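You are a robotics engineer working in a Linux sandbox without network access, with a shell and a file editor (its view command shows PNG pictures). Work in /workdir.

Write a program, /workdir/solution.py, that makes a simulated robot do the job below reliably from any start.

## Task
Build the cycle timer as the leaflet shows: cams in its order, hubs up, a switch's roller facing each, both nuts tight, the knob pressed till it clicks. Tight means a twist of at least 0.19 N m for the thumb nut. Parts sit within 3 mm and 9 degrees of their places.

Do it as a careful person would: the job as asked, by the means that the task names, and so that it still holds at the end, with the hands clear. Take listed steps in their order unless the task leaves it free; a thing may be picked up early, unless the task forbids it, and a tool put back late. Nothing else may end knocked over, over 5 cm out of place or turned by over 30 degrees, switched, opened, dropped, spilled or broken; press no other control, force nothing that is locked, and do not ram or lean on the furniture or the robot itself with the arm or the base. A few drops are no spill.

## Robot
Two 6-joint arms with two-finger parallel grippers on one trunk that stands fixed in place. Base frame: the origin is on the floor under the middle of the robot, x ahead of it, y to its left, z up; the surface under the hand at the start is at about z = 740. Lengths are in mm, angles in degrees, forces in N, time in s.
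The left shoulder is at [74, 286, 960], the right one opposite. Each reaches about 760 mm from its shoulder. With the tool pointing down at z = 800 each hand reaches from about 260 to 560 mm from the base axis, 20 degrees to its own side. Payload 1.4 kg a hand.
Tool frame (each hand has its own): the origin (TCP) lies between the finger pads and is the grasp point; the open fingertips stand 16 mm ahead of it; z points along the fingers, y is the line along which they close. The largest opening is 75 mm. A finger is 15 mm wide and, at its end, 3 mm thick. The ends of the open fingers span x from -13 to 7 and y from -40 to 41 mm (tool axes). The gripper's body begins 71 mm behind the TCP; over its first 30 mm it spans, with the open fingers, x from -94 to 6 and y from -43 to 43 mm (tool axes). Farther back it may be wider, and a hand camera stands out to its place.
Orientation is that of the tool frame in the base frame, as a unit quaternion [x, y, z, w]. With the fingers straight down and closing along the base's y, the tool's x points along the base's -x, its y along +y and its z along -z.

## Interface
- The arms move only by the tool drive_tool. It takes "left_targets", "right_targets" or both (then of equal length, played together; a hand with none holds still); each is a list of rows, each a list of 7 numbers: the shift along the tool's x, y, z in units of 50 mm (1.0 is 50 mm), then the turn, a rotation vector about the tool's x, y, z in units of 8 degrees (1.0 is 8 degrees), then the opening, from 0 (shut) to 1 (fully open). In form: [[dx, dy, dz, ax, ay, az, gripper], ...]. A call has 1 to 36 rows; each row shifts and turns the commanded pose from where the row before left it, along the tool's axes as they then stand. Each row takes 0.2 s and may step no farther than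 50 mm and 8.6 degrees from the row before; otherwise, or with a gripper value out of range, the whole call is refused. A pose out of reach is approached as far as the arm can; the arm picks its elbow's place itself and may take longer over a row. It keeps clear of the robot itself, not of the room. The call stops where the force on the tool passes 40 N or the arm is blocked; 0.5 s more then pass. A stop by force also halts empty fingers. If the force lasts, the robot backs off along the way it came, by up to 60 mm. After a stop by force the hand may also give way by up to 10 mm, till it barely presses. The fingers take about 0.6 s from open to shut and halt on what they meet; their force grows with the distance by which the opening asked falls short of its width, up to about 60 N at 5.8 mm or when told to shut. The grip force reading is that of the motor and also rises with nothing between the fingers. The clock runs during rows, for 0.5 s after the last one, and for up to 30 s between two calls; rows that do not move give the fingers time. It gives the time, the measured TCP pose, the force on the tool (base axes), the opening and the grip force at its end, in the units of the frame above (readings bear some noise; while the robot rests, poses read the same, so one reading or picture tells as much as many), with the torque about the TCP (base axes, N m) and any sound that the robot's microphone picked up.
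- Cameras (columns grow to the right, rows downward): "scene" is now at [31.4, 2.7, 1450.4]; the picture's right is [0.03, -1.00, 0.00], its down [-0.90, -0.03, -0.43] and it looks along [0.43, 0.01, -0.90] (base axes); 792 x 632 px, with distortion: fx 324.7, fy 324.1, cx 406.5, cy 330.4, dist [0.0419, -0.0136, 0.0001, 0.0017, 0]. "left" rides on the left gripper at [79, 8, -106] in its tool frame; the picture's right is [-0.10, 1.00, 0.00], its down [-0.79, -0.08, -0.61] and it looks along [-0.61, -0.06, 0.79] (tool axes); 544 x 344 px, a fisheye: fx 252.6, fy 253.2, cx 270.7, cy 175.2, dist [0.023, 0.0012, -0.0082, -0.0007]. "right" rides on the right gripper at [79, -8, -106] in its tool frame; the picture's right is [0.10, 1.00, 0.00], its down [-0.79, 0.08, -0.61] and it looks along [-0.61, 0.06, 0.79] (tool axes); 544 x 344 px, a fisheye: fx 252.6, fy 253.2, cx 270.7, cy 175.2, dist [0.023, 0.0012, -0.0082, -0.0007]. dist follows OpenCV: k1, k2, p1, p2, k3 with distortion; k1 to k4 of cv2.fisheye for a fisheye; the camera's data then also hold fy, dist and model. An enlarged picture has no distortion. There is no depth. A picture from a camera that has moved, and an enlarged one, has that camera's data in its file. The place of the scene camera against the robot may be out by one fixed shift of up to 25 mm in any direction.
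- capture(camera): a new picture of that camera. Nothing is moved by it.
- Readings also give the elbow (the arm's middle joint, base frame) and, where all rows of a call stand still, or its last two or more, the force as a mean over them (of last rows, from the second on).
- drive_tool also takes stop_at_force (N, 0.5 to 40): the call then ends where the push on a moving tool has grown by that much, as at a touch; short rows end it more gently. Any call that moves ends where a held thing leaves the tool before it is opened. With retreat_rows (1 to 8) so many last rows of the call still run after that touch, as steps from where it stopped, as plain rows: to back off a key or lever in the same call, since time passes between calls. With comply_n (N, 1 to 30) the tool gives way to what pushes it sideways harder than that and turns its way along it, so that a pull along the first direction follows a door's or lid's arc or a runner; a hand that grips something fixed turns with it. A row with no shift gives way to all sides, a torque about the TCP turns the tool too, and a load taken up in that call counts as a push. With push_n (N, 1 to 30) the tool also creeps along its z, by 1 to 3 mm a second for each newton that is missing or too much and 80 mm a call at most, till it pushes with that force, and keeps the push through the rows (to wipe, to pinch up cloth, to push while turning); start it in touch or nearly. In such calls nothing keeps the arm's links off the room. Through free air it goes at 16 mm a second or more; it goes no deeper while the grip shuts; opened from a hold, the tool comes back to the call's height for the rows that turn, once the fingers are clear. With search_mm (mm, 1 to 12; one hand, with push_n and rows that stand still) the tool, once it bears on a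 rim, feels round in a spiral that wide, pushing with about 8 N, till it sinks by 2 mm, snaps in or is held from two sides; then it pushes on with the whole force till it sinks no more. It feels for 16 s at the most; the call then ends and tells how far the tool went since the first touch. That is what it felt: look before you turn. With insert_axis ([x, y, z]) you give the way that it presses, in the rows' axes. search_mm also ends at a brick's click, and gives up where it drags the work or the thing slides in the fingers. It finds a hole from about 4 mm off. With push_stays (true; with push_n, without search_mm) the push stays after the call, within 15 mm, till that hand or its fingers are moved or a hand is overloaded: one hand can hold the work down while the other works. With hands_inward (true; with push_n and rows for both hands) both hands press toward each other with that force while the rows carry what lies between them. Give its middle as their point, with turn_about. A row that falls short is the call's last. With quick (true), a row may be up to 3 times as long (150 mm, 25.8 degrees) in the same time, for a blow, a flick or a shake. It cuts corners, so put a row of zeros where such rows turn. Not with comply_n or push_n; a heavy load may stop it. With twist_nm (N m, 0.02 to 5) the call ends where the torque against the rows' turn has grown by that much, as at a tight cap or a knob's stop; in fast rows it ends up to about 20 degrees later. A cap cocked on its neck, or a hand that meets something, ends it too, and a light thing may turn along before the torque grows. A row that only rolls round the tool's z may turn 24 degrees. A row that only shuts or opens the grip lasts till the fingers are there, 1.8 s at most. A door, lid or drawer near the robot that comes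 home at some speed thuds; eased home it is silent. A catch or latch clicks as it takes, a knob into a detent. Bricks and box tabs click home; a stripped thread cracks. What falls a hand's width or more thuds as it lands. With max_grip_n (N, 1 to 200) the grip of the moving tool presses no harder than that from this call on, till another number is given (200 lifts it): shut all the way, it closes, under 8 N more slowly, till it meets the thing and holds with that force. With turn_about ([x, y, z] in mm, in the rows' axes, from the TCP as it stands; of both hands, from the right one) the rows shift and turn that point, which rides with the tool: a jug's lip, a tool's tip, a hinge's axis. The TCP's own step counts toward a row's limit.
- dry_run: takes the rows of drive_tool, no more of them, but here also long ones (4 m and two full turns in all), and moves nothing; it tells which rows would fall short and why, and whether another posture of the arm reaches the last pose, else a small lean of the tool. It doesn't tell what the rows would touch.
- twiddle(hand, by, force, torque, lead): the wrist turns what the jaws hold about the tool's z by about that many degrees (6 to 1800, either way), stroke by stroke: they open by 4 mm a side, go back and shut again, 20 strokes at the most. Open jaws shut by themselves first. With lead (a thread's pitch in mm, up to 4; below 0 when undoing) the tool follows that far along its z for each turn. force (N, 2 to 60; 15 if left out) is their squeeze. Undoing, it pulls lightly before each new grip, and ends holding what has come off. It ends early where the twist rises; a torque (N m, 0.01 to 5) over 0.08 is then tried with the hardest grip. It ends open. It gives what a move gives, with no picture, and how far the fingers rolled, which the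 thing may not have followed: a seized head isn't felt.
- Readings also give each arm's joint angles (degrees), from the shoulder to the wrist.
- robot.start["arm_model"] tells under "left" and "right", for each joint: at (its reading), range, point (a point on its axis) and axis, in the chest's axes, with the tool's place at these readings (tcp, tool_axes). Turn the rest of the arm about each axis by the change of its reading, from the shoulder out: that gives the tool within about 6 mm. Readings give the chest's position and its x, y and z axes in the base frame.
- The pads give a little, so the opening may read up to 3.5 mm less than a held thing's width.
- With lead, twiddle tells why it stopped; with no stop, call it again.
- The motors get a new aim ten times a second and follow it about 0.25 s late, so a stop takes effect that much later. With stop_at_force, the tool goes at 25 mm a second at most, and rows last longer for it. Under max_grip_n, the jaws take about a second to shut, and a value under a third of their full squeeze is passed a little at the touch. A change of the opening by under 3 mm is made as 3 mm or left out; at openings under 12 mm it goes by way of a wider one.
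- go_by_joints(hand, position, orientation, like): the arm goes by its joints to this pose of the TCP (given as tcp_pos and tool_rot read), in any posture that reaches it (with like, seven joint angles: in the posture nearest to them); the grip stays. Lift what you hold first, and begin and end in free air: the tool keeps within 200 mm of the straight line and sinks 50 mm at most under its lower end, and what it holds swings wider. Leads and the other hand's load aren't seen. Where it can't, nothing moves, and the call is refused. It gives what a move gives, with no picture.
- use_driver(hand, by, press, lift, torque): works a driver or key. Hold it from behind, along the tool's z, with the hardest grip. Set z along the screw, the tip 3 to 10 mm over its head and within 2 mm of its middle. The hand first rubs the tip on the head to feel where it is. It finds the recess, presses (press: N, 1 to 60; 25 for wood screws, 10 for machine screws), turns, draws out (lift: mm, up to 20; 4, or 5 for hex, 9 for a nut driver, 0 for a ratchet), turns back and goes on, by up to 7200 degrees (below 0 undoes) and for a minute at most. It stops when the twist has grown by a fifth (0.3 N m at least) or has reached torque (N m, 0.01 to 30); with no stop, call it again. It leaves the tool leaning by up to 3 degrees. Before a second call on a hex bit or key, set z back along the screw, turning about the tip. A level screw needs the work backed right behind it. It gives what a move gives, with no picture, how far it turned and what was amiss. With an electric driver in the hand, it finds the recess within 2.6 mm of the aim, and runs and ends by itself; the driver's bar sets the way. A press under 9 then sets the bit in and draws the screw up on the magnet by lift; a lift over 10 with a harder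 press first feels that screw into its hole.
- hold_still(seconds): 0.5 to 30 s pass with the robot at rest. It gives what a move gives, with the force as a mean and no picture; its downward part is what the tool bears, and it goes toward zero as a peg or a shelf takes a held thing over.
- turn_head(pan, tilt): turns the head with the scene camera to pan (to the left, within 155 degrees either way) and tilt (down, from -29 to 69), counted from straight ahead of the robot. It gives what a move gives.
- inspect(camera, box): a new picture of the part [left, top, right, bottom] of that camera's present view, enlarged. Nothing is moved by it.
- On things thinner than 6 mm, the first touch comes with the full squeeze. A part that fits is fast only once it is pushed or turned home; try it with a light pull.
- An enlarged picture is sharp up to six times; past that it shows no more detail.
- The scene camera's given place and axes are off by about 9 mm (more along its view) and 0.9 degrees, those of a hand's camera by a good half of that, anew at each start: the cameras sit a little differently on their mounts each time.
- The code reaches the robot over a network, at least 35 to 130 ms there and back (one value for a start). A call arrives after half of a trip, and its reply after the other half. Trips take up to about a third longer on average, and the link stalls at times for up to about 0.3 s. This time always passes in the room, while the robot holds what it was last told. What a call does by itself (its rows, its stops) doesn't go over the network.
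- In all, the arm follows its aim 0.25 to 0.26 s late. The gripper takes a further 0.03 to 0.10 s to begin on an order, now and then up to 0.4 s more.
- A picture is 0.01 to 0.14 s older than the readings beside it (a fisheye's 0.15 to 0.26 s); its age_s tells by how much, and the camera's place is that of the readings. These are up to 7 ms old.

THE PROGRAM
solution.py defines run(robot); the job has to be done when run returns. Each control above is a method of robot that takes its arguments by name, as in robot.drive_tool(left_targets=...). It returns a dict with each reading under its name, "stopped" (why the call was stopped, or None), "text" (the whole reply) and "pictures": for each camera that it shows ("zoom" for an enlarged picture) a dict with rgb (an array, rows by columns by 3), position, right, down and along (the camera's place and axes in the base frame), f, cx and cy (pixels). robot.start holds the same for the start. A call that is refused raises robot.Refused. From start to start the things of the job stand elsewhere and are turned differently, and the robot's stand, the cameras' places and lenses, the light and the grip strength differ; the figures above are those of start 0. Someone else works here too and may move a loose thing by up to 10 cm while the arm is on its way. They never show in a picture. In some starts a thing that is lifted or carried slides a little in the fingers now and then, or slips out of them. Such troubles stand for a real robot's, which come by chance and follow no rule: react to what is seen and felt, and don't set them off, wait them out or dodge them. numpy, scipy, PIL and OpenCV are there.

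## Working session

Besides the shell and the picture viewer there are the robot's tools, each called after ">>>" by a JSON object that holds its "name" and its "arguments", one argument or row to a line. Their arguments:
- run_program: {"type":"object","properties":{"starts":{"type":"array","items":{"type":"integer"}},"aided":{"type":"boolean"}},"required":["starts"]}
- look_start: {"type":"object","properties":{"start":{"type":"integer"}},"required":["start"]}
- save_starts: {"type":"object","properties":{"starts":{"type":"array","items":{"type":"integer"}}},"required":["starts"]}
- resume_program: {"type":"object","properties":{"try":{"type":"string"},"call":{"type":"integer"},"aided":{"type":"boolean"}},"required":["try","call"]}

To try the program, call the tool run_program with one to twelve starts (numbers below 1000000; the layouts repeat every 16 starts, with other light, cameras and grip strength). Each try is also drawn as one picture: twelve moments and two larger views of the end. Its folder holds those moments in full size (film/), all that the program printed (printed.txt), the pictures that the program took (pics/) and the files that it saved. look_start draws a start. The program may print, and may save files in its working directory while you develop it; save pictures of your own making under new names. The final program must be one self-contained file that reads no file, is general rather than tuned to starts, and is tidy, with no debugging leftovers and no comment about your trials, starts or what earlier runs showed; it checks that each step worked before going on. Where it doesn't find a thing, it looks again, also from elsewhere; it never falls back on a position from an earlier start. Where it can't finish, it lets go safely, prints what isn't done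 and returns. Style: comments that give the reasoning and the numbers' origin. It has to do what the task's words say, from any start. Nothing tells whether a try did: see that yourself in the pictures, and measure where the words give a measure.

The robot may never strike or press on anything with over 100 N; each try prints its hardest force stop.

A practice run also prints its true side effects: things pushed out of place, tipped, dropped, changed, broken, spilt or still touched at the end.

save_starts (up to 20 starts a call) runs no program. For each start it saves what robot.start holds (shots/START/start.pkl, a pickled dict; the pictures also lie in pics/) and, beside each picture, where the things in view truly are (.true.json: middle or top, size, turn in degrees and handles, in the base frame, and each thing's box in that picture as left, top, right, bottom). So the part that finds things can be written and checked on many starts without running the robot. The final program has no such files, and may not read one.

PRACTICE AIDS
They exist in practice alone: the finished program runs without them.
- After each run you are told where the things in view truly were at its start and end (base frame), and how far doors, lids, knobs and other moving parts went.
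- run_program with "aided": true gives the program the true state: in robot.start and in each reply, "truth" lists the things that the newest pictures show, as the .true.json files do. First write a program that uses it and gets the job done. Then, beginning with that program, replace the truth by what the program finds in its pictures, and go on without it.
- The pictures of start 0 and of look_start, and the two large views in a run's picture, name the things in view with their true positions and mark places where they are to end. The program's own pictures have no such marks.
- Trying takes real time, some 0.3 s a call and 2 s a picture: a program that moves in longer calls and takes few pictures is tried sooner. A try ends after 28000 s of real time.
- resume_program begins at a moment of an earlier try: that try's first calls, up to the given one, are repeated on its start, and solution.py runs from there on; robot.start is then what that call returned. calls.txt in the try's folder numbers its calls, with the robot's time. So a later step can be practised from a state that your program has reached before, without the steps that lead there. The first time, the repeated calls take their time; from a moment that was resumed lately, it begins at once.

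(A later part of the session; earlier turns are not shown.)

```bash
cd /workdir; cat src/p1_geometry.py src/p3_parts.py
```

```text
"""Builds the cycle timer.

The head camera finds the parts and reads the cams' order off the leaflet. The arms'
readings are some millimetres and degrees off, so every grasp and every fit is aimed with
the hand's camera, by laying edge models of the parts over its pictures. A part that the
fitting arm cannot take the right way round is first set down where it can.

Lengths are in mm, angles in degrees, forces in N. Poses are 4 x 4 matrices.
"""
from functools import lru_cache
from itertools import permutations, product
from types import SimpleNamespace

import cv2
import numpy as np
from scipy.spatial import ConvexHull
from scipy.spatial.transform import Rotation


class Trouble(Exception):
    """A step did not work out; the text says which."""


# ---------------------------------------------------------------------------- geometry

rad, deg, norm = np.radians, np.degrees, np.linalg.norm


def rx(angle):
    c, s = np.cos(rad(angle)), np.sin(rad(angle))
    return np.array([[1, 0, 0], [0, c, -s], [0, s, c]])


def ry(angle):
    c, s = np.cos(rad(angle)), np.sin(rad(angle))
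    return np.array([[c, 0, s], [0, 1, 0], [-s, 0, c]])


def rz(angle):
    c, s = np.cos(rad(angle)), np.sin(rad(angle))
    return np.array([[c, -s, 0], [s, c, 0], [0, 0, 1]])


def pose(R=None, p=(0, 0, 0)):
    T = np.eye(4)
    if R is not None:
        T[:3, :3] = R
    T[:3, 3] = p
    return T


def shift(x=0., y=0., z=0.):
    return pose(None, (x, y, z))


def inv(T):
    return pose(T[:3, :3].T, -T[:3, :3].T @ T[:3, 3])


def apply(T, points):
    return np.asarray(points) @ T[:3, :3].T + T[:3, 3]


def rotvec(R):
    return Rotation.from_matrix(R[:3, :3]).as_rotvec(degrees=True)


def twist(d):
    """The pose of a shift d[:3] and a rotation vector d[3:]."""
    return pose(cv2.Rodrigues(rad(np.asarray(d[3:], float)))[0], d[:3])


def untwist(T):
    return np.r_[T[:3, 3], rotvec(T)]


def wrap(angle):
    return (angle + 180) % 360 - 180


def yaw_of(T):
    return deg(np.arctan2(T[1, 0], T[0, 0]))


def tilt_of(T):
    return deg(np.arccos(np.clip(T[2, 2], -1, 1)))


def nearest_rotation(M):
    U, _, V = np.linalg.svd(M)
    return U @ V


def pointing_down(yaw, pitch=0., roll=0.):
    """The tool's orientation; with yaw 0 its camera is on the robot's side, and a
    positive pitch tips the fingers away from the camera."""
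    return rz(yaw) @ ry(180 - pitch) @ rx(roll)


# ---------------------------------------------------------------------------- kinematics
# The links are those of robot.start["arm_model"], written out so that the inverse is in
# closed form. q is: base, shoulder, elbow, wrist pitch, wrist swing, roll.

SIDE = {'left': 1, 'right': -1}
UPPER_ARM, FOREARM, WRIST, ELBOW_BEND = 264., 252.2, 74., 13.76
WRIST_TO_TCP = np.array([44., 0, 166.3])
Q_LOW = np.array([-148., -88, 2, -88, -88, -118])
Q_HIGH = np.array([148., 118, 175, 88, 88, 118])


def arm_base(side):
    return np.array([60., 300 * SIDE[side], 960])


def link_angles(q):
    return rad([q[1], q[1] + q[2] - ELBOW_BEND, q[1] + q[2] + q[3]])


def forward(side, q):
    a, links, turn = link_angles(q), np.array([UPPER_ARM, FOREARM, WRIST]), rz(q[0])
    wrist = arm_base(side) + turn @ [20 + links @ np.sin(a), 0, links @ np.cos(a)]
    R = turn @ ry(q[1] + q[2] + q[3]) @ rx(-q[4]) @ rz(q[5])
    return pose(R, wrist + R @ WRIST_TO_TCP)


def inverse(side, T):
    """Joint angles for one pose or a stack of poses; NaN where out of reach."""
    R = T[..., :3, :3]
    wrist = T[..., :3, 3] - R @ WRIST_TO_TCP - arm_base(side)
    base = np.arctan2(wrist[..., 1], wrist[..., 0])
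    c, s = np.cos(base)[..., None], np.sin(base)[..., None]
    ahead, across = c * R[..., 0, :] + s * R[..., 1, :], c * R[..., 1, :] - s * R[..., 0, :]
    pitch = np.arctan2(ahead[..., 2], R[..., 2, 2]) % (2 * np.pi)
    out = np.hypot(wrist[..., 0], wrist[..., 1]) - 20 - WRIST * np.sin(pitch)
    up = wrist[..., 2] - WRIST * np.cos(pitch)
    k = (out ** 2 + up ** 2 - UPPER_ARM ** 2 - FOREARM ** 2) / (2 * UPPER_ARM * FOREARM)
    bend = np.arccos(np.where(abs(k) <= 1, k, np.nan))
    shoulder = np.arctan2(out, up) - np.arctan2(FOREARM * np.sin(bend),
                                                UPPER_ARM + FOREARM * np.cos(bend))
    elbow = bend + rad(ELBOW_BEND)
    return deg(np.stack([base, shoulder, elbow, pitch - shoulder - elbow,
                         np.arcsin(np.clip(across[..., 2], -1, 1)),
                         np.arctan2(across[..., 0], across[..., 1])], -1))


def joint_margin(q):
    """Degrees to the nearest joint limit; the stretched elbow counts as one."""
    room = np.minimum(np.minimum(q - Q_LOW, Q_HIGH - q).min(-1), (q[..., 2] - ELBOW_BEND - 8) / 3)
    return np.nan_to_num(room, nan=-90.)


# ---------------------------------------------------------------------------- the kit
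# All sizes were measured in close pictures. A part's origin is on its underside, and its
# x axis points at the flat of its D hole (a switch's: away from its roller), so every
# part ends up turned like the frame. The frame's origin is on top of its base, and its x
# axis runs from the shaft to the pins.

SHAFT_X, SHAFT_TOP = -20., 88.6
PINS_X, PINS_Y, PINS_TOP = 27., 11., 63.
POSTS_X, POSTS_TOP, STUDS_TOP = 68., 64.5, 78.2
BASE_HEIGHT, LAYER = 30., 11.
CAM_LOBES = {'blue': ((0, 60), (180, 240)), 'green': ((60, 150), (240, 300)),
             'yellow': ((150, 180), (300, 360)), 'red': ((0, 150), (180, 330)),
             'white': ((30, 60), (120, 150), (210, 300))}
LEAFLET_WIDTH, LEAFLET_HEIGHT, LEAFLET_SLOPE = 428., 307., 60.


def frame_shape():
    shape = Shape(0., 2.)
    shape.block(rect(-82, 82, -42, 42), -BASE_HEIGHT, 0, foot=0)
    for side in (-1, 1):
        shape.rod(5.5, 0, POSTS_TOP, (side * POSTS_X, 0))
        shape.rod(3., POSTS_TOP, STUDS_TOP, (side * POSTS_X, 0), top=.5, foot=0)
        shape.rod(1.95, 0, PINS_TOP - 3, (PINS_X, side * PINS_Y), top=0, foot=0)
        for end in (-1, 1):
            shape.circle(4.2, .3, (73. * end, 33. * side), .5)
    axis = (SHAFT_X, 0)
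    section = arc(5., 60, 300, 10, axis)
    shape.limb(5., 0, 84, axis, 60, 300)
    for corner in section[[0, -1]]:
        shape.edge([[*corner, 0], [*corner, 84]], weight=.7)
    shape.lump(np.vstack([level(section, 0), level(section, 84),
                          level(arc(2.7, count=8, at=axis), SHAFT_TOP)]))
    shape.circle(2.7, SHAFT_TOP, axis, .5)
    shape.rod(4.45, 0, 7.3, (6., 33.))      # the pawl's post and arm
    shape.block(np.array([[-18, 27.5], [1, 30.25], [1, 34.45], [-18, 31.7]]), 1, 5.5, foot=0)
    return shape


def d_hole(z, shape=None):
    shape = shape or Shape(z)
    rim = level(arc(5.52, 60, 300, 9), z)
    shape.edge(rim, gap=.8)
    shape.edge(rim[[-1, 0]], gap=.5)
    return shape


def cam_outline(lobes):
    """For each lobe its own outline, with ramps of 5 degrees, and the valley after it."""
    pieces = []
    for (start, end), (after, _) in zip(lobes, lobes[1:] + ((lobes[0][0] + 360, 0),)):
        pieces.append(np.vstack([arc(18.55, start, start, 1),
                                 arc(22.05, start + 5, end - 5, (end - start) // 5),
                                 arc(18.55, end, end, 1)]))
        pieces.append(arc(18.55, end, after, (after - end) // 5 + 1)[1:-1])
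    return pieces


def cam_shape(lobes):
    shape, pieces = Shape(8.), cam_outline(lobes)
    shape.edge(level(np.vstack(pieces), 8), True)
    shape.edge(level(np.vstack(pieces), 0), True, .6)
    for lobe, (start, end), (after, _) in zip(pieces[::2], lobes, lobes[1:] + lobes[:1]):
        shape.prism(lobe, 0, 8)
        shape.limb(22.05, 0, 8, start=start + 5, end=end - 5)
        shape.limb(18.55, 0, 8, start=end, end=end + (after - end) % 360)
        for corner in lobe[[1, -2]]:
            shape.edge([[*corner, 0], [*corner, 8]], weight=.7)
    shape.prism(arc(18.55, count=24), 0, 8)
    shape.rod(10., 8, LAYER)
    return d_hole(LAYER, shape)


def ratchet_shape():
    shape = Shape(8., .9)
    teeth = np.vstack([arc(radius, a + lag, a + lag, 1)
                       for a in range(0, 360, 10) for radius, lag in ((25., 0), (23.4, 6.7))])
    shape.edge(level(teeth, 8), True)
    shape.edge(level(teeth, 0), True, .6)
    shape.prism(arc(24., count=24), 0, 8)
    return d_hole(8, shape)


def dial_shape():
    shape = Shape(8.)
    shape.rod(26., 0, 8)
    return d_hole(8, shape)


def pinned_shape(height):
    """The spacer, and the body of a switch."""
    shape = Shape(height)
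    shape.block(rect(-9, 9, -18, 18), 0, height)
    for side in (-1, 1):
        shape.circle(2.55, height, (0, side * PINS_Y), gap=.8)
    return shape


def switch_shape():
    shape = pinned_shape(LAYER)
    for y in (-11, 0, 11):
        terminal = rect(9, 18, y - 3.1, y + 3.1)
        shape.edge(level(terminal, 6.1))
        shape.prism(terminal, 5.3, 6.1)
    shape.rod(2.65, 1.8, 8.2, (-21., -6.), foot=.7)
    lever = np.array([[-9.5, 15], [-19, -4]])
    shape.edge(level(lever, 8.5), weight=.3)
    shape.prism(np.vstack([lever - (.4, 0), lever + (.4, 0)]), 2.5, 8.5)
    return shape


def plate_shape():
    shape = Shape(3., 2.)
    shape.block(rect(-78, 78, -17, 17), 0, 3)
    for x, radius in ((-POSTS_X, 3.55), (POSTS_X, 3.55), (SHAFT_X, 5.7)):
        shape.circle(radius, 3, (x, 0), gap=.8)
    return shape


def nut_shape():
    shape = Shape(17., .8)
    shape.rod(12.32, 7, 17, foot=.8)
    shape.rod(6.9, 0, 7, top=0)
    shape.circle(3.24, 17, gap=.5)
    return shape


def knob_shape():
    shape = Shape(20.4, .8)
    shape.rod(12.66, 0, 18.4, top=.6, foot=1)
    shape.circle(10.86, 20.4, weight=.4)
    shape.lump(np.vstack([level(arc(12.66, count=24), 18.4), level(arc(10.86, count=24), 20.4)]))
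    return shape


def leaflet_shape():
    """The board's rim, the panels' grid and the large drawing from above. The board lies
    in the x, y plane as one reads it, with the origin at the middle of its foot."""
    shape = Shape(0., 6.)
    shape.edge(level(rect(-LEAFLET_WIDTH / 2, LEAFLET_WIDTH / 2, 0, LEAFLET_HEIGHT), 0), True)
    shape.edge(level(rect(54, 192, 11, 81), 0), True, 2.)
    shape.edge(level(rect(58, 188, 31, 60), 0), True)
    for y in (96.5, 186, 275):
        shape.edge([[-205, y, 0], [205, y, 0]], weight=.4)
    return shape


@lru_cache(maxsize=None)
def fingers_shape(width):
    """The fingers in tool axes: wedges whose backs run up at about 45 degrees. The edges
    are those that the hand's own camera sees against the table."""
    shape = Shape(0., 1.5)
    for side in (1, -1):
        def placed(corners):
            return (np.array(corners, float) + (0, width / 2, 0)) * (1, side, 1)
        front = [[7, 2.85, 15.8], [6.8, 7.75, -11.1], [7, 19.7, -40], [7, 25, -66]]
        back = [[-5.7, 0, 16], [-26.3, .4, -10], [-48.8, 2.4, -33], [-94, 3, -56]]
        shape.edge(placed(front[:3]))
        shape.edge(placed([[7, 2.4, 16], [7, .5, 16]]), weight=2., gap=.4)
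        shape.edge(placed([[6, 0, 16]] + back[:3]))
        for i in range(3):
            inner = [[7, 0, front[i][2]], [7, 0, front[i + 1][2]]]
            shape.lump(placed(front[i:i + 2] + back[i:i + 2] + inner))
    return shape


class Kind:
    """What is known of a kind of part before it is seen."""

    def __init__(self, name, shape, outline, height, face, colour, *, count=1, rest=0.,
                 repeats=360, key=None, disc=False, rough=None):
        self.name, self.shape, self.outline, self.height = name, shape, outline, height
        self.face = face            # points on its top that show its colour
        self.colour = colour        # logs of red/green, blue/green and brightness, less the table's
        self.count = count
        self.rest = rest            # the height of its origin over the table
        self.repeats = repeats      # the turn after which it fits again; 0 if round
        self.key = key              # its hole for the shaft
        self.disc = disc            # whether only the hole tells how it is turned
        self.rough = rough or (shape, repeats)      # a plainer shape for the first search
        self.radius = norm(outline, axis=1).max()
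        self.least_score = .4       # of a close fit
        self.scale = 1. if self.radius < 50 else .4     # pixels to the mm in a search


def make_kinds():
    def ring(radius, z):
        return level(arc(radius, count=24), z)

    def discs(*rods):
        shape = Shape(8.)
        for rod in rods:
            shape.rod(*rod)
        return shape, 0
    strip = np.array([[x, y] for x in (-5, 5) for y in range(-15, 16, 3)])
    tints = {'blue': (-.6, .7, -.5), 'green': (-.8, -.45, -.55), 'yellow': (.08, -1., -.25),
             'red': (1., 0, -.65), 'white': (-.05, .13, .2)}
    any_cam = discs((18.55, 0, 8), (10., 8, LAYER))
    any_cam[0].circle(22., 8)
    shaft_hole = Shape(3.)
    shaft_hole.circle(5.7, 3, (SHAFT_X, 0), gap=.8)
    kinds = [Kind(name + ' cam', cam_shape(lobes), np.vstack(cam_outline(lobes)), LAYER, ring(15, 8),
                  tints[name], key=d_hole(LAYER), rough=any_cam) for name, lobes in CAM_LOBES.items()]
    kinds += [
        Kind('frame', frame_shape(), rect(-82, 82, -42, 42), SHAFT_TOP,
             level(strip * (12, 2), 0), (-.08, .14, -.15), rest=BASE_HEIGHT),
        Kind('ratchet wheel', ratchet_shape(), arc(25.), 8., ring(15, 8), (-.08, .17, -.4),
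             key=d_hole(8), disc=True, rough=discs((24.2, 0, 8))),
        Kind('dial', dial_shape(), arc(26.), 8., ring(10, 8), (-.03, .02, .15),
             key=d_hole(8), disc=True, rough=discs((26., 0, 8))),
        Kind('spacer', pinned_shape(8.), rect(-9, 9, -18, 18), 8., level(strip, 8),
             (.43, -.42, -.55), repeats=180),
        Kind('switch', switch_shape(), rect(-24, 18, -18, 18), LAYER, level(strip, LAYER),
             (-.06, .16, -1.2), count=5, rough=(pinned_shape(LAYER), 180)),
        Kind('top plate', plate_shape(), rect(-78, 78, -17, 17), 3.,
             level(strip[:, ::-1] * (4, 2), 3), (.07, -.44, -.3), key=shaft_hole,
             rest=12.),     # it lies on two sticks
        Kind('thumb nut', nut_shape(), arc(12.3), 17., ring(8, 17), (.12, -.66, -.4),
             count=2, repeats=0),
        Kind('knob', knob_shape(), arc(12.7), 20.4, ring(7, 20.4), (-.06, .14, -1.3), repeats=0)]
    return {kind.name: kind for kind in kinds}


KINDS = make_kinds()


# ---------------------------------------------------------------------------- recognising

def colour_misfit(kind, T, view):
    """How far the colour at T is from the kind's; up to 1 is usual. Each point is compared
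    with the table just beside it, which takes out the light's cast and any shadow's edge."""
    bearing = kind.face[:, :2] / norm(kind.face[:, :2], axis=1)[:, None]
    beside = level(bearing * ((bearing @ kind.outline.T).max(1)[:, None] + 10), -kind.rest)
    uv = view.pixels(apply(T, np.stack([kind.face, beside])))
    own, table = sample(view.rgb, uv)[:, view.inside(uv, 0).all(0)] + 8.
    if len(own) < 5:
        return np.inf
    c = np.log(own / table)
    seen = np.median([c[:, 0] - c[:, 1], c[:, 2] - c[:, 1], c.mean(1)], axis=1)
    tint = .14 + .3 * norm(kind.colour[:2])
    return norm((seen - kind.colour) / (tint, tint, .45 + .3 * abs(kind.colour[2])))


def turns(kind, repeats, within=180., pixels=3.):
    """Yaws to try, spaced so that the rim moves by so many pixels of the search."""
    step = deg(pixels / kind.scale / kind.radius)
    count = int(min(within, repeats / 2) / step)
    return np.arange(-count, count + 1) * step


def round_search_scale(kind):
    """Coarse enough to blur a disc's teeth into a circle."""
    return .55 if kind.disc else kind.scale


def recognise_disc(kind, T, view, radius, turn, screens, leeway):
    """The rim gives a disc's place and the hole its turn. From afar the ratchet's rim is a
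    plain circle; close up its teeth, which repeat every 10 degrees, fix it better."""
    plain = kind.rough[0]
    rims = [fit_shape(plain, place, view, screens, leeway, 3.)
            for _, place in best_places(plain, T, view, radius, [0.], round_search_scale(kind), 2)]
    rims += [fit_shape(kind.shape, place, view, screens, leeway, 1.5)
             for _, place in best_places(kind.shape, T, view, radius, np.arange(-4, 5, 2.), 1.5, 1)]
    rim = max(rims, key=lambda fit: fit.score)
    keys = [fit_shape(kind.key, start, view, screens, (.4, .4, .2, .2, .2, 8), .7) for _, start
            in best_places(kind.key, rim.T, view, 1., np.arange(-turn, turn + 1, 4.), 4.)]
    place = max(keys, key=lambda fit: fit.score).T
    place[:3, 3] = rim.T[:3, 3]
    fit = max((fit_shape(kind.shape, place @ pose(rz(lag)), view, screens, leeway, .8)
               for lag in (0, -3.3, 3.3)), key=lambda fit: fit.score)
    fit.score = max(fit.score, rim.score)
    return fit


def recognise(kind, T, view, radius, turn=180., screens=(), leeway=(5, 5, 8, 2, 2, 6)):
    """The best fit of the kind within radius and turn of T."""
    if kind.disc:
        return recognise_disc(kind, T, view, radius, turn, screens, leeway)
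    places = best_places(kind.shape, T, view, radius, turns(kind, kind.repeats, turn), 1.5 * kind.scale)
    fits = [fit_shape(kind.shape, start, view, screens, leeway, 2.5 / kind.scale)
            for match, start in places if match >= min(.6 * places[0][0], places[0][0])]

    def merit(fit):     # the plate and two cams look the same after half a turn, but for the hole
        if not kind.key or len(fits) == 1:
            return fit.score
        return fit.score + .5 * fit_shape(kind.key, fit.T, view, screens, [.3] * 6, .5).score
    return max(fits, key=merit)


def spot_parts(view, patch, half, kinds, screens=(), ignore=lambda T: False):
    """All that looks like one of the kinds on a square of the table about patch (a pose in
    the camera's axes), as (merit, kind, fit)."""
    found, peaks = [], {}
    for kind in kinds:
        shape, repeats = kind.rough
        if shape not in peaks:
            peaks[shape] = best_places(shape, patch @ shift(z=kind.rest), view, half,
                                       turns(kind, repeats, pixels=4.5), round_search_scale(kind),
                                       16 if kind.radius < 50 else 3, 25.)
        likely = [T for match, T in peaks[shape]
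                  if match > .15 and not ignore(T) and colour_misfit(kind, T, view) < 1.5]
        for T in likely[:kind.count + 2]:
            fit = recognise(kind, T, view, 5 / kind.scale, 180., screens, (5, 5, 8, 1, 1, 6))
            misfit = colour_misfit(kind, fit.T, view)
            whole = len(kind.shape.seen_from(inv(fit.T)[:3, 3])[0])
            # A fit that has to leave the table by a twentieth of its distance is the wrong size.
            lifted = abs((inv(patch) @ fit.T)[2, 3] - kind.rest) / norm(fit.T[:3, 3])
            if fit.score > .35 and misfit < 1.3 and fit.count > .6 * whole and lifted < .05:
                found.append((fit.score - .15 * misfit, kind, fit))
    return found


def leaflet_pose(x, y, yaw, table):
    """The board with its foot at x, y, leaning back toward yaw."""
    return pose(rz(yaw - 90) @ rx(LEAFLET_SLOPE), (x, y, table + 1))


def spot_leaflet(view, camera, table):
    """The leaflet's fit in a wide picture. It is the largest patch of print on white; about
    there it is tried at all places and turns, by where it bears ink and where it is blank."""
    grey = view.rgb.min(2).astype(np.float32)
    size = 2 * int(view.f / 44) + 1
    paper = np.minimum(*(cv2.morphologyEx(grey, cv2.MORPH_CLOSE, np.ones(box))
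                         for box in ((size, 1), (1, size))))     # long gaps in a wall are no ink
    ink = (1 - grey / (paper + 1)) * (paper / np.percentile(paper, 98)) ** 2
    busiest = (-50, 200, 0)     # title and icons draw the print's middle up and to the left
    back, middle = inv(camera), apply(leaflet_pose(0, 0, 0, table), busiest)
    grid = level(np.mgrid[300:1200:10, -700:800:10].reshape(2, -1).T, middle[2])
    density = cv2.GaussianBlur(np.clip(ink - .15, 0, .2), (0, 0), view.f / 8)
    centre = grid[np.argmax(sample(density, view.pixels(apply(back, grid))[None]))]
    corners = np.array([[-205.5 + 82.3 * (i % 5), 275 - 89.5 * (i // 5)] for i in range(10)])
    title = np.array([[x, 290] for x in range(-190, -20, 18)])
    rim = np.array([[x, y] for x in (-218, 218) for y in range(30, 300, 45)])
    inked = np.vstack([title, corners + (3, -9), corners[1:7] + (71, -9), corners + (32, -40),
                       [[-50, 30], [-50, 60]]])
    blank = np.vstack([title + (205, 3), rim, corners + (41, -88), [[-108, 50], [25, 50]]])
    marks = level(np.vstack([inked, blank]), 0)

    def best(yaw, centre, offsets, ink):
        at = leaflet_pose(0, 0, yaw, table)
        at[:3, 3] = centre - at[:3, :3] @ busiest
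        seen = sample(ink, view.pixels(apply(back, apply(at, marks) + offsets[:, None])))
        scores = seen[:, :len(inked)].mean(1) - seen[:, len(inked):].mean(1)
        offset = offsets[np.argmax(scores)]
        return scores.max(), yaw, centre + offset, shift(*offset) @ at
    soft, sharp = (np.sqrt(cv2.GaussianBlur(ink, (0, 0), view.f / k) + .02) for k in (130, 260))
    flat = level(np.mgrid[-150:151:6, -150:151:6].reshape(2, -1).T, 0)
    coarse = sorted((best(yaw, centre, flat, soft) for yaw in range(-70, 71, 3)), key=lambda b: -b[0])
    # The camera's own height is uncertain, so the second round also tries up and down.
    around = np.mgrid[-40:41:4, -16:17:4, -32:33:4].reshape(3, -1).T
    fine = [max((best(yaw + turn, centre, around, sharp) for turn in (-1.5, 0, 1.5)), key=lambda b: b[0])
            for _, yaw, centre, _ in coarse[:4]]
    fits = [fit_shape(leaflet_shape(), back @ b[3], view, (), (15, 15, 15, 2, 3, 3), 8.) for b in fine]
    return max(fits, key=lambda fit: fit.score)


def behind_leaflet(point, leaflet):
    """Whether the leaflet hides this point from a camera at the origin."""
    back = inv(leaflet)
    eye, point = back[:3, 3], apply(back, point)
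    x, y, _ = eye + (point - eye) * eye[2] / (eye[2] - point[2])
    return abs(x) < LEAFLET_WIDTH / 2 and 0 < y < LEAFLET_HEIGHT and point[2] < 0


def read_cam_order(view, T):
    """Steps 3 to 7 each show their cam in the top right corner of the panel. Gives the
    cams' names from the bottom up, or None if the colours leave a doubt."""
    spot = level(np.vstack([arc(2.5, count=8), arc(5., count=16)]) * (1, .6), 0)
    tints = []
    for step in range(3, 8):
        row, column = divmod(step - 1, 5)
        icon = T @ shift(-135.5 + 82.3 * column, 266 - 89.7 * row)
        own, paper = view.colours(apply(icon, spot)), view.colours(apply(icon, spot + (-55, -16, 0)))
        if min(len(own), len(paper)) < len(spot):
            return None
        c = np.log((np.median(own, 0) + 8) / (np.percentile(paper, 80, axis=0) + 8))
        tints.append([c[0] - c[1], c[2] - c[1]])
    printed = {'blue': (-.55, .7), 'green': (-.75, -.55), 'yellow': (.25, -1.1), 'red': (1.1, 0.),
               'white': (0., -.05)}
    orders = sorted((norm(np.array(tints) - [printed[name] for name in order]), order)
                    for order in permutations(printed))
    if orders[0][0] > .8 * orders[1][0]:
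        return None
    return [name + ' cam' for name in orders[0][1]]
```

```bash
cd /workdir; cat src/p4_map.py src/p5_plan.py
```

```text
# ---------------------------------------------------------------------------- the map

class Thing:
    def __init__(self, kind, slot):
        self.kind, self.slot, self.name = kind, slot, kind.name if kind else 'leaflet'
        self.mapped = False     # it stands on the table at its place in the map
        self.seat = None        # its pose in the frame's axes, once it is fitted
        self.rest = kind.rest if kind else 0.
        self.turn_is_sure = False
        self.last_seen = None   # where it went missing


class World:
    """One Kalman filter for where the things stand and for what is wrong with the readings.

    For each arm it holds six joint offsets, the sag of shoulder and elbow and a shift of
    the base; then the head camera's error, the table's height and each thing's x, y, yaw.
    """
    ARM, SCENE, TABLE = {'left': 0, 'right': 11}, 22, 28
    # What the model leaves over in one picture: the gears' play, and the edge fit's own bias.
    PLAY = {'scene': (.5, .5, 1, .1, .1, .1), 'left': (.8, .8, .8, .25, .25, .25)}
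    PLAY['right'] = PLAY['left']

    def __init__(self):
        kinds = [None] + [kind for kind in KINDS.values() for _ in range(kind.count)]
        self.leaflet, *self.things = [Thing(kind, 29 + 3 * i) for i, kind in enumerate(kinds)]
        self.frame = self.named('frame')[0]
        spread = [2, 2, 2, 2.5, 2.5, 4, 1, 1, 2, 2, 2] * 2 + [15, 15, 20, 1, 1, 1, 4]
        self.P = np.diag(np.square(spread + [1.] * 3 * len(kinds)))
        self.x = np.zeros(len(self.P))
        self.x[self.TABLE] = 740.
        self.mounts = {}        # each hand's camera in its tool axes
        self.sticks = []        # the poses of the plate's two sticks
        self.found_at = []      # places that are known to be on the table

    def named(self, name):
        return [thing for thing in self.things if thing.name == name]

    @property
    def table(self):
        return self.x[self.TABLE]

    def joint_errors(self, side, q, x):
        errors = x[self.ARM[side]:][:11]
        upper, fore, _ = np.sin(link_angles(np.moveaxis(q, -1, 0)))
        sag = np.zeros_like(q)
        sag[..., 1], sag[..., 2] = errors[6] * (upper + fore) / 1.5, errors[7] * fore
        return errors[:6] + sag

    def tool(self, side, q, x=None):
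        """Where the tool truly is when the joints read q."""
        x = self.x if x is None else x
        base = x[self.ARM[side] + 8:][:3]
        return shift(*base) @ forward(side, q + self.joint_errors(side, q, x))

    def joints(self, side, T):
        """What the joints have to read for the tool to be truly at T (or a stack of them)."""
        true = inverse(side, shift(*-self.x[self.ARM[side] + 8:][:3]) @ T)
        return true - self.joint_errors(side, true - self.joint_errors(side, true, self.x), self.x)

    def camera(self, view, x=None):
        x = self.x if x is None else x
        if view.camera == 'scene':
            return view.given_pose @ twist(x[self.SCENE:][:6])
        return self.tool(view.camera, view.q, x) @ self.mounts[view.camera]

    def place(self, thing, x=None):
        x = self.x if x is None else x
        if thing.seat is not None:
            return self.place(self.frame, x) @ thing.seat
        px, py, yaw = x[thing.slot:][:3]
        if thing is self.leaflet:
            return leaflet_pose(px, py, yaw, x[self.TABLE])
        return pose(rz(yaw), (px, py, x[self.TABLE] + thing.rest))

    def put(self, thing, T, spread=(40, 40, 30)):
        """Forgets where the thing was; it is now about at T."""
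        own = slice(thing.slot, thing.slot + 3)
        self.x[own] = *T[:2, 3], yaw_of(T) + (90 if thing is self.leaflet else 0)
        self.P[own, :] = self.P[:, own] = 0
        self.P[own, own] = np.diag(np.square(spread))
        thing.mapped = True

    def linearise(self, view, thing, x):
        """The thing in the camera's axes, and how that moves (in its own) with the state."""
        T = inv(self.camera(view, x)) @ self.place(thing, x)
        own = range(self.SCENE, self.TABLE) if view.camera == 'scene' else range(
            self.ARM[view.camera], self.ARM[view.camera] + 11)
        H = np.zeros((6, len(x)))
        for i in [*own, self.TABLE, *range(thing.slot, thing.slot + 3)]:
            nudged = x.copy()
            nudged[i] += .01
            H[:, i] = untwist(inv(self.camera(view, nudged) @ T) @ self.place(thing, nudged)) / .01
        swing = np.stack([untwist(inv(T) @ twist(d) @ T) / .01 for d in .01 * np.eye(6)], 1)
        noise = swing @ np.diag(np.square(self.PLAY[view.camera])) @ swing.T
        return T, H, noise

    def expect(self, view, thing):
        """Where the picture should show the thing, and the spread of that."""
        T, H, noise = self.linearise(view, thing, self.x)
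        return T, np.sqrt(np.diag(H @ self.P @ H.T + noise))

    def learn(self, view, thing, fit):
        """Takes in a fit, unless it is at odds with a thing that stands on the table."""
        size = 200. if thing is self.leaflet else thing.kind.radius
        pixel = norm(fit.T[:3, 3]) / view.f
        # Edges are found a third of a pixel too far in or out, which reads as range and tilt.
        ray = fit.T[:3, :3].T @ fit.T[:3, 3] * (.3 * pixel + .05) / size
        bias = np.diag(np.square([.2, .2, .2] + [deg((.5 * pixel + .15) / size)] * 3))
        bias[:3, :3] += np.outer(ray, ray)
        x = self.x
        for _ in range(3):
            T, H, noise = self.linearise(view, thing, x)
            S = H @ self.P @ H.T + noise + bias + np.linalg.inv(fit.info + 1e-4 * np.eye(6))
            miss = untwist(inv(T) @ fit.T) + H @ (x - self.x)
            gain = self.P @ H.T @ np.linalg.inv(S)
            x = self.x + gain @ miss
        surprise = np.sqrt(miss @ np.linalg.solve(S, miss))
        dbg('learn', thing.name, view.camera, 'score %.2f surprise %.1f' % (fit.score, surprise), miss)  # DEV
        if surprise > 7:
            return False
        self.x, self.P = x, self.P - gain @ S @ gain.T
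        self.P = (self.P + self.P.T) / 2
        return True

    def obstacles(self, without=None):
        """All that the hand has to keep off, but for one thing."""
        frame = self.place(self.frame)
        boxes = [box(shift(35, 0, 790), (126, 451), 66),        # the robot's own platform
                 box(self.place(self.leaflet) @ shift(0, LEAFLET_HEIGHT / 2, -40),
                     (LEAFLET_WIDTH / 2, LEAFLET_HEIGHT / 2), 42),
                 box(frame @ shift(z=-BASE_HEIGHT), (82, 42), BASE_HEIGHT),
                 box(frame @ shift(SHAFT_X), (0, 0), SHAFT_TOP, 5),
                 box(frame @ shift(6, 33), (0, 0), 7.3, 4.5),
                 box(frame @ shift(-8, 31) @ pose(rz(8)), (10, 2.2), 5.5)]
        for side, sign in SIDE.items():
            boxes += [box(shift(*arm_base(side)[:2], 850), (0, 0), 160, 55),
                      box(frame @ shift(sign * POSTS_X), (0, 0), POSTS_TOP, 5.5),
                      box(frame @ shift(sign * POSTS_X), (0, 0), STUDS_TOP, 3),
                      box(frame @ shift(PINS_X, sign * PINS_Y), (0, 0), PINS_TOP, 2)]
        boxes += [box(stick, (4, 26), 12) for stick in self.sticks]
        for thing in self.things:
            if thing not in (without, self.frame) and (thing.mapped or thing.seat is not None):
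                kind, low, high = thing.kind, thing.kind.outline.min(0), thing.kind.outline.max(0)
                if len(kind.outline) == 4:
                    boxes.append(box(self.place(thing) @ shift(*(low + high) / 2), (high - low) / 2,
                                     kind.height))
                else:
                    boxes.append(box(self.place(thing), (0, 0), kind.height, kind.radius))
        return Obstacles(boxes, self.table)


# ---------------------------------------------------------------------------- keeping clear

def box(foot, half, height, rounding=0.):
    """An upright box with rounded sides; with no half sizes, a cylinder."""
    return foot @ shift(z=height / 2), (*half, height / 2), rounding


class Obstacles:
    def __init__(self, boxes, table):
        self.table = table
        self.backs = np.array([inv(centre) for centre, _, _ in boxes])
        self.halves = np.array([half for _, half, _ in boxes])
        self.roundings = np.array([rounding for _, _, rounding in boxes])

    def distances(self, points, which=slice(None)):
        """From each box to each point."""
        backs = self.backs[which]
        out = abs(points @ backs[:, :3, :3].transpose(0, 2, 1) + backs[:, None, :3, 3])
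        out -= self.halves[which, None]
        x, y, z = np.moveaxis(out, -1, 0)
        side = np.hypot(np.maximum(x, 0), np.maximum(y, 0)) + np.minimum(np.maximum(x, y), 0)
        side -= self.roundings[which, None]
        return np.hypot(np.maximum(side, 0), np.maximum(z, 0)) + np.minimum(np.maximum(side, z), 0)

    def clearance(self, T, points):
        """How far the points, given in the axes of T, stay off all boxes (30 at most)."""
        placed = apply(T, points)
        probes = self.distances(placed[::16])       # no point is 45 mm from the nearest probe
        near = np.flatnonzero(probes.min(1) < 75)
        return min(30., self.distances(placed, near).min()) if len(near) else 30.


@lru_cache(maxsize=None)
def hand_points(*openings):
    """Points on the hand, in tool axes, close enough together to catch a pin between them."""
    def line(corners, gap):
        shape = Shape(0., gap)
        shape.edge(corners)
        return np.vstack([corners[0], shape.points])

    def slab(xs, ys, z):
        return np.array([[x, y, z] for x in xs for y in ys], float)
    finger = [line([[7, 0, 16], [-5.7, 0, 16], [-26.3, 0, -10], [-48.8, 2, -33], [-94, 3, -56]], 4),
              line([[7, 3, 16], [-5.7, 3, 16], [-26.3, 7.7, -10], [-48.8, 17, -33], [-94, 24, -56]], 4),
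              line([[-37, 6, -21], [-48.8, 9, -33], [-94, 13, -56]], 5),
              line([[7, 3, 16], [7, 7.7, -11], [7, 19.7, -40], [7, 25, -60], [7, 25, -70]], 4),
              line([[-4, 4, 10], [-8, 7.7, -11], [-12, 19.7, -40], [-15, 25, -60]], 5),
              line([[-28, 14, -25], [-32, 19.7, -40], [-40, 25, -60]], 5)]
    finger = np.vstack([np.vstack(finger) + (0, opening / 2, 0) for opening in openings])
    across = np.arange(-45, 46, 7.5)
    return np.vstack([finger, finger * (1, -1, 1),
                      slab(np.arange(-94, -40, 7.5), across, -56),      # the fingers' racks
                      slab(np.arange(-38, 8, 7.5), across, -69),
                      slab((-94, -60, -25, 7), (-45, 45), -85),
                      *(level(arc(radius, count=12, at=(-44, 0)), z)    # motors and wrist
                        for radius, z in ((32, -105), (32, -130), (38, -160), (48, -200), (48, -245))),
                      *(slab((25, 50), (-14, 14), z) for z in (-130, -145)),        # camera
                      *(slab((65, 85, 108), (-28, 0, 28), z) for z in (-96, -120, -148))])


def part_points(kind):
    shape = Shape(0., 6.)
    shape.edge(level(kind.outline, 0), True)
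    return np.vstack([shape.points, shape.points + (0, 0, kind.height), [[0, 0, 0]]])


# ---------------------------------------------------------------------------- planning

PAD = np.array([[-5.7, 0, 16], [7, 0, 16]])     # the ends of a fingertip, in tool axes
PLAY_AT_PICK, PLAY_AT_SEAT = 9., 4.5            # how far each finger stands off the part
HOVER = 30.
SLACK = 2.5     # in mm or degrees: what a plan keeps in hand for the errors of its doing


def pad_contacts(outline, yaw, aside=0.):
    """Where two pads that close across the direction yaw meet the outline."""
    dense = Shape(0., .5)
    dense.edge(level(outline, 0), True)
    points = dense.points @ rz(yaw)
    points = points[abs(points[:, 0] - aside) < 6.3]
    return [points[sign * points[:, 1] > (sign * points[:, 1]).max() - .05].mean(0)[:2] for sign in (1, -1)]


@lru_cache(maxsize=None)
def grasps_of(kind):
    """The ways to hold a kind: the tool's pose in its axes, the width held and a cost.

    Pitch (about the line along which the fingers close) leaves the pads flat on the part
    and lets the arm reach farther. Roll does that too, but lifts one pad off a thin part.
    """
    plate = kind.name == 'top plate'
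    yaws = {'switch': (0, 180), 'top plate': (0, 180), 'spacer': (0, 90, 180, 270)}
    # (roll, height of the fingertips over the part's underside); on its sticks the plate
    # lets the fingers go on past it.
    stances = [(roll, {'thumb nut': 6., 'knob': 6.}.get(kind.name, 0.)) for roll in (0, 5, -5, 9, -9)]
    if plate:
        stances = [(0, 0.)] + [(roll, -3.5) for roll in (0, 5, -5, 9, -9, 14, -14)]
    grasps = []
    for yaw in yaws.get(kind.name, range(0, 360, 15)):
        one, other = pad_contacts(kind.outline, yaw)
        width, middle = one[1] - other[1], (one[1] + other[1]) / 2
        # A pad that lands on the flank of a lobe would turn the cam as the fingers shut.
        skew = max(abs(a[0] - b[0]) + 4 * abs(a[1] - b[1] - width)
                   for a, b in (pad_contacts(kind.outline, yaw, aside) for aside in (-1.5, 0, 1.5)))
        for pitch, (roll, tips), along in product((0, 10, -10, 20, -20, 30, -28, 38), stances,
                                                  (0, 55, -55) if plate else (0,)):
            R = pointing_down(yaw, pitch, roll)
            ends = np.vstack([PAD + (0, sign * width / 2, 0) for sign in (1, -1)]) @ R.T
            lowest = ends[:, 2].reshape(2, 2).min(1)
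            z = tips - (lowest.max() if tips < 0 else lowest.min())
            T = pose(R, (*(rz(yaw) @ (along, middle, 0) - R @ (.6, 0, 13))[:2], z))
            cost = (min(skew, 10) * .4 + .12 * abs(pitch) + .004 * pitch ** 2 + .6 * abs(roll)
                    + .08 * abs(along))
            grasps.append(SimpleNamespace(T=T, width=width, cost=cost, yaw=yaw, tilt=(pitch, roll),
                                          tips=tips, along=along))
    return grasps


def tips_of(T, width):
    """The height of the lowest corner of the fingertips."""
    return min(apply(T, PAD + (0, sign * width / 2, 0))[:, 2].min() for sign in (1, -1))


def opening_for(width, play):
    return int(min(75, round(width + 2 * play)))


def gripping_points(width, play):
    """The hand both shut on the part and opened from it."""
    return hand_points(opening_for(width, 0), opening_for(width, play))


def reach_cost(world, side, T, rise, slack=0.):
    """For tool poses that are to be reached from rise above; infinite if out of reach."""
    margin = np.minimum(joint_margin(world.joints(side, T)),
                        joint_margin(world.joints(side, shift(z=rise) @ T)) + 1)
    return np.where(margin < 3 - slack, np.inf, .08 * np.maximum(13 - margin, 0) ** 2)


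def tight_cost(clearance, least, slack=0.):
    return np.inf if clearance < least - slack else .15 * max(least + 7 - clearance, 0) ** 2


def table_cost(obstacles, T, width):
    """For a tool pose that takes a part off the table or sets it down."""
    points = gripping_points(width, PLAY_AT_PICK)
    T = shift(z=max(0, obstacles.table - tips_of(T, width))) @ T
    if apply(T, points[points[:, 2] < -20])[:, 2].min() < obstacles.table + 8:
        return np.inf
    return tight_cost(min(obstacles.clearance(T, points),
                          obstacles.clearance(shift(z=HOVER) @ T, points) - 1), 2.)


def seat_cost(obstacles, T, width, may_stop_short, slack=0.):
    """For a tool pose that fits a part, and how far above its seat the part is let go.
    The shaft or a post can be in the hand's way; the part then slides the last bit."""
    points = gripping_points(width, PLAY_AT_SEAT)
    pads = points[:, 2] > 10        # these end beside the part, just above the one below
    options = []
    for short in (1., 4., 7., 10., 13.) if may_stop_short else (1.,):
        at = shift(z=short) @ T
        clearance = min(obstacles.clearance(at, points[~pads]), obstacles.clearance(at, points[pads]) + 4)
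        options.append((tight_cost(clearance, 2.5, slack) + .4 * short, short))
        if clearance > 9:
            break
    return min(options)


def seat_turns(kind):
    """The turns of a part that all leave it as the leaflet shows."""
    return np.arange(0, 360, kind.repeats or 15)


def fitting_costs(world, side, thing, seat, obstacles):
    """For each grasp, the cost of fitting the part from it with this arm."""
    grasps = grasps_of(thing.kind)
    tools = world.place(world.frame) @ seat.pose @ np.array([g.T for g in grasps])
    costs = reach_cost(world, side, tools, seat.rise)
    for i in np.flatnonzero(np.isfinite(costs)):
        if abs(grasps[i].tilt[1]) > (9 if thing.name == 'top plate' else 5) or grasps[i].along:
            costs[i] = np.inf
        else:
            costs[i] += seat_cost(obstacles, tools[i], grasps[i].width, seat.slides)[0]
    # Grasps that differ by a turn that the part does not show are as good as their best.
    keys, best = [(g.yaw % (thing.kind.repeats or 15), g.tilt, g.tips, g.along) for g in grasps], {}
    for key, cost in zip(keys, costs):
        best[key] = min(cost, best.get(key, np.inf))
    # A tilted grasp costs again here, as the fit is harder to see and to feel.
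    return np.array([best[key] + grasp.cost for key, grasp in zip(keys, grasps)])


def taking_costs(world, side, thing, obstacles):
    grasps = grasps_of(thing.kind)
    tools = world.place(thing) @ np.array([g.T for g in grasps])
    costs = reach_cost(world, side, tools, HOVER)
    costs += [g.cost if (g.tips < 0) == (thing.rest > 0) else np.inf for g in grasps]
    for i in np.flatnonzero(np.isfinite(costs)):
        costs[i] += table_cost(obstacles, tools[i], grasps[i].width)
    return costs


def free_spots(world, kind, obstacles):
    """Places to set a part down, with their cost. The table's rim is not known, but it
    lies outside the hull of the places where things were found."""
    hull = ConvexHull(world.found_at).equations
    spots = level(np.mgrid[190:700:15, -450:600:15].reshape(2, -1).T, world.table + 4)
    spots = spots[(spots[:, :2] @ hull[:, :2].T + hull[:, 2]).max(1) < 10]
    room = obstacles.distances(spots).min(0) - min(kind.radius, 30)
    return spots[room > 14, :2], .006 * np.maximum(55 - room[room > 14], 0) ** 2


def nearest_spot(world, arm):
    """A pose on the table at which the arm can be rid of its load as it holds it."""
    kind, obstacles = arm.load.kind, world.obstacles()
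    xy, crowding = free_spots(world, kind, obstacles)
    places = np.array([pose(rz(yaw), (*p, world.table)) for p in xy for yaw in range(0, 360, 20)])
    tools = places @ inv(arm.held)
    costs = np.repeat(crowding, 18) + reach_cost(world, arm.side, tools, HOVER)
    costs += .02 * norm(places[:, :2, 3] - arm.tool[:2, 3], axis=1)
    for k in np.argsort(costs)[:np.isfinite(costs).sum()]:
        if (table_cost(obstacles, tools[k], arm.read('width')) < 3
                and obstacles.clearance(places[k], part_points(kind)) > 10):
            return places[k]
    raise Trouble(f'there is no room to set the {kind.name} down')


def plan_relay(world, thing, takes, fits, obstacles):
    """The cheapest way by a spot on the table: (cost, arm, grasp, the part's pose there)."""
    kind, grasps = thing.kind, grasps_of(thing.kind)
    tools = np.array([g.T for g in grasps])
    xy, crowding = free_spots(world, kind, obstacles)
    if not len(xy):
        return None
    places = np.array([pose(rz(yaw), (*p, world.table)) for p in xy for yaw in range(0, 360, 20)])
    legs = []
    for costs in (takes, fits):
        ranked = sorted((cost, side, i) for side in costs for i, cost in enumerate(costs[side])
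                        if np.isfinite(cost) and (costs is takes or grasps[i].tips >= 0))
        # The best of each tilt come first, so that a far spot is not ruled out for want of pitch.
        firsts = list({(side, grasps[i].tilt): (cost, side, i) for cost, side, i in ranked[::-1]}.values())
        chosen = list(dict.fromkeys(ranked[:6] + sorted(firsts)[:10]))
        if not chosen:
            return None
        table = np.array([cost + reach_cost(world, side, places @ tools[i], HOVER) for cost, side, i in chosen])
        legs.append((chosen, table))
    totals = legs[0][1].min(0) + legs[1][1].min(0) + np.repeat(crowding, 18)
    totals += .004 * norm(places[:, :2, 3] - world.place(world.frame)[:2, 3], axis=1)
    points, best = part_points(kind), None
    for tried, k in enumerate(np.argsort(totals)):
        if not np.isfinite(totals[k]) or (best and (totals[k] > best[0] or tried > 150)):
            break
        total = totals[k] + tight_cost(obstacles.clearance(places[k], points), 8.)
        picks = []
        for chosen, table in legs:
            extra = [(table[j, k] - table[:, k].min()
                      + table_cost(obstacles, places[k] @ tools[chosen[j][2]], grasps[chosen[j][2]].width), j)
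                     for j in np.argsort(table[:, k])[:3] if np.isfinite(total + table[j, k])]
            cost, j = min(extra, default=(np.inf, 0))
            total += cost
            picks.append(chosen[j])
        if np.isfinite(total) and (not best or total < best[0]):
            best = total, picks[0][1], grasps[picks[0][2]], places[k]
    return best


def plan(world, thing, seat, sides=tuple(SIDE)):
    """The next leg of a part's way to its seat: (cost, arm, grasp, spot). The spot is None
    where the part goes straight to its seat. Gives None if no arm can take it."""
    obstacles, grasps = world.obstacles(without=thing), grasps_of(thing.kind)
    fits = {side: fitting_costs(world, side, thing, seat, obstacles) for side in SIDE}
    takes = {side: taking_costs(world, side, thing, obstacles) for side in sides}
    options = []
    for side in sides:
        costs = takes[side] + fits[side]
        options.append((costs.min(), side, grasps[np.argmin(costs)], None))
    relay_cost = 9.         # what a second grasp is worth against a cramped or tilted one
    floor = min(c.min() for c in takes.values()) + min(c.min() for c in fits.values())
    if min(option[0] for option in options) > floor + relay_cost:
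        relay = plan_relay(world, thing, takes, fits, obstacles)
        if relay:
            options.append((relay[0] + relay_cost, *relay[1:]))
    best = min(options, key=lambda option: option[0])
    return best if np.isfinite(best[0]) else None


def seats_in_order(cams):
    """The leaflet's steps as (kind's name, seat). A seat has the part's pose in the frame's
    axes, the height at which it meets the tips that it goes over, and where those are."""
    def seat(x, z, entry, holes, slides=True):
        return SimpleNamespace(pose=shift(x, 0, z), entry=entry, rise=entry - z + 18,
                               holes=np.array(holes, float), slides=slides)

    def on_shaft(z, slides=True):
        return seat(SHAFT_X, z, SHAFT_TOP, [[0, 0, 0]], slides)

    def on_pins(z):
        return seat(PINS_X, z, PINS_TOP, [[0, -PINS_Y, 0], [0, PINS_Y, 0]])
    steps = [('spacer', on_pins(0)), ('ratchet wheel', on_shaft(0))]
    for layer, cam in enumerate(cams):
        steps += [('switch', on_pins(8 + layer * LAYER)), (cam, on_shaft(8 + layer * LAYER))]
    steps.append(('top plate', seat(0, POSTS_TOP, SHAFT_TOP, [[x, 0, 0] for x in (-POSTS_X, SHAFT_X, POSTS_X)])))
    steps += [('thumb nut', seat(x, POSTS_TOP + 3, STUDS_TOP, [[0, 0, 0]], False)) for x in (POSTS_X, -POSTS_X)]
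    return steps + [('dial', on_shaft(POSTS_TOP + 3)), ('knob', on_shaft(POSTS_TOP + 11, False))]
```

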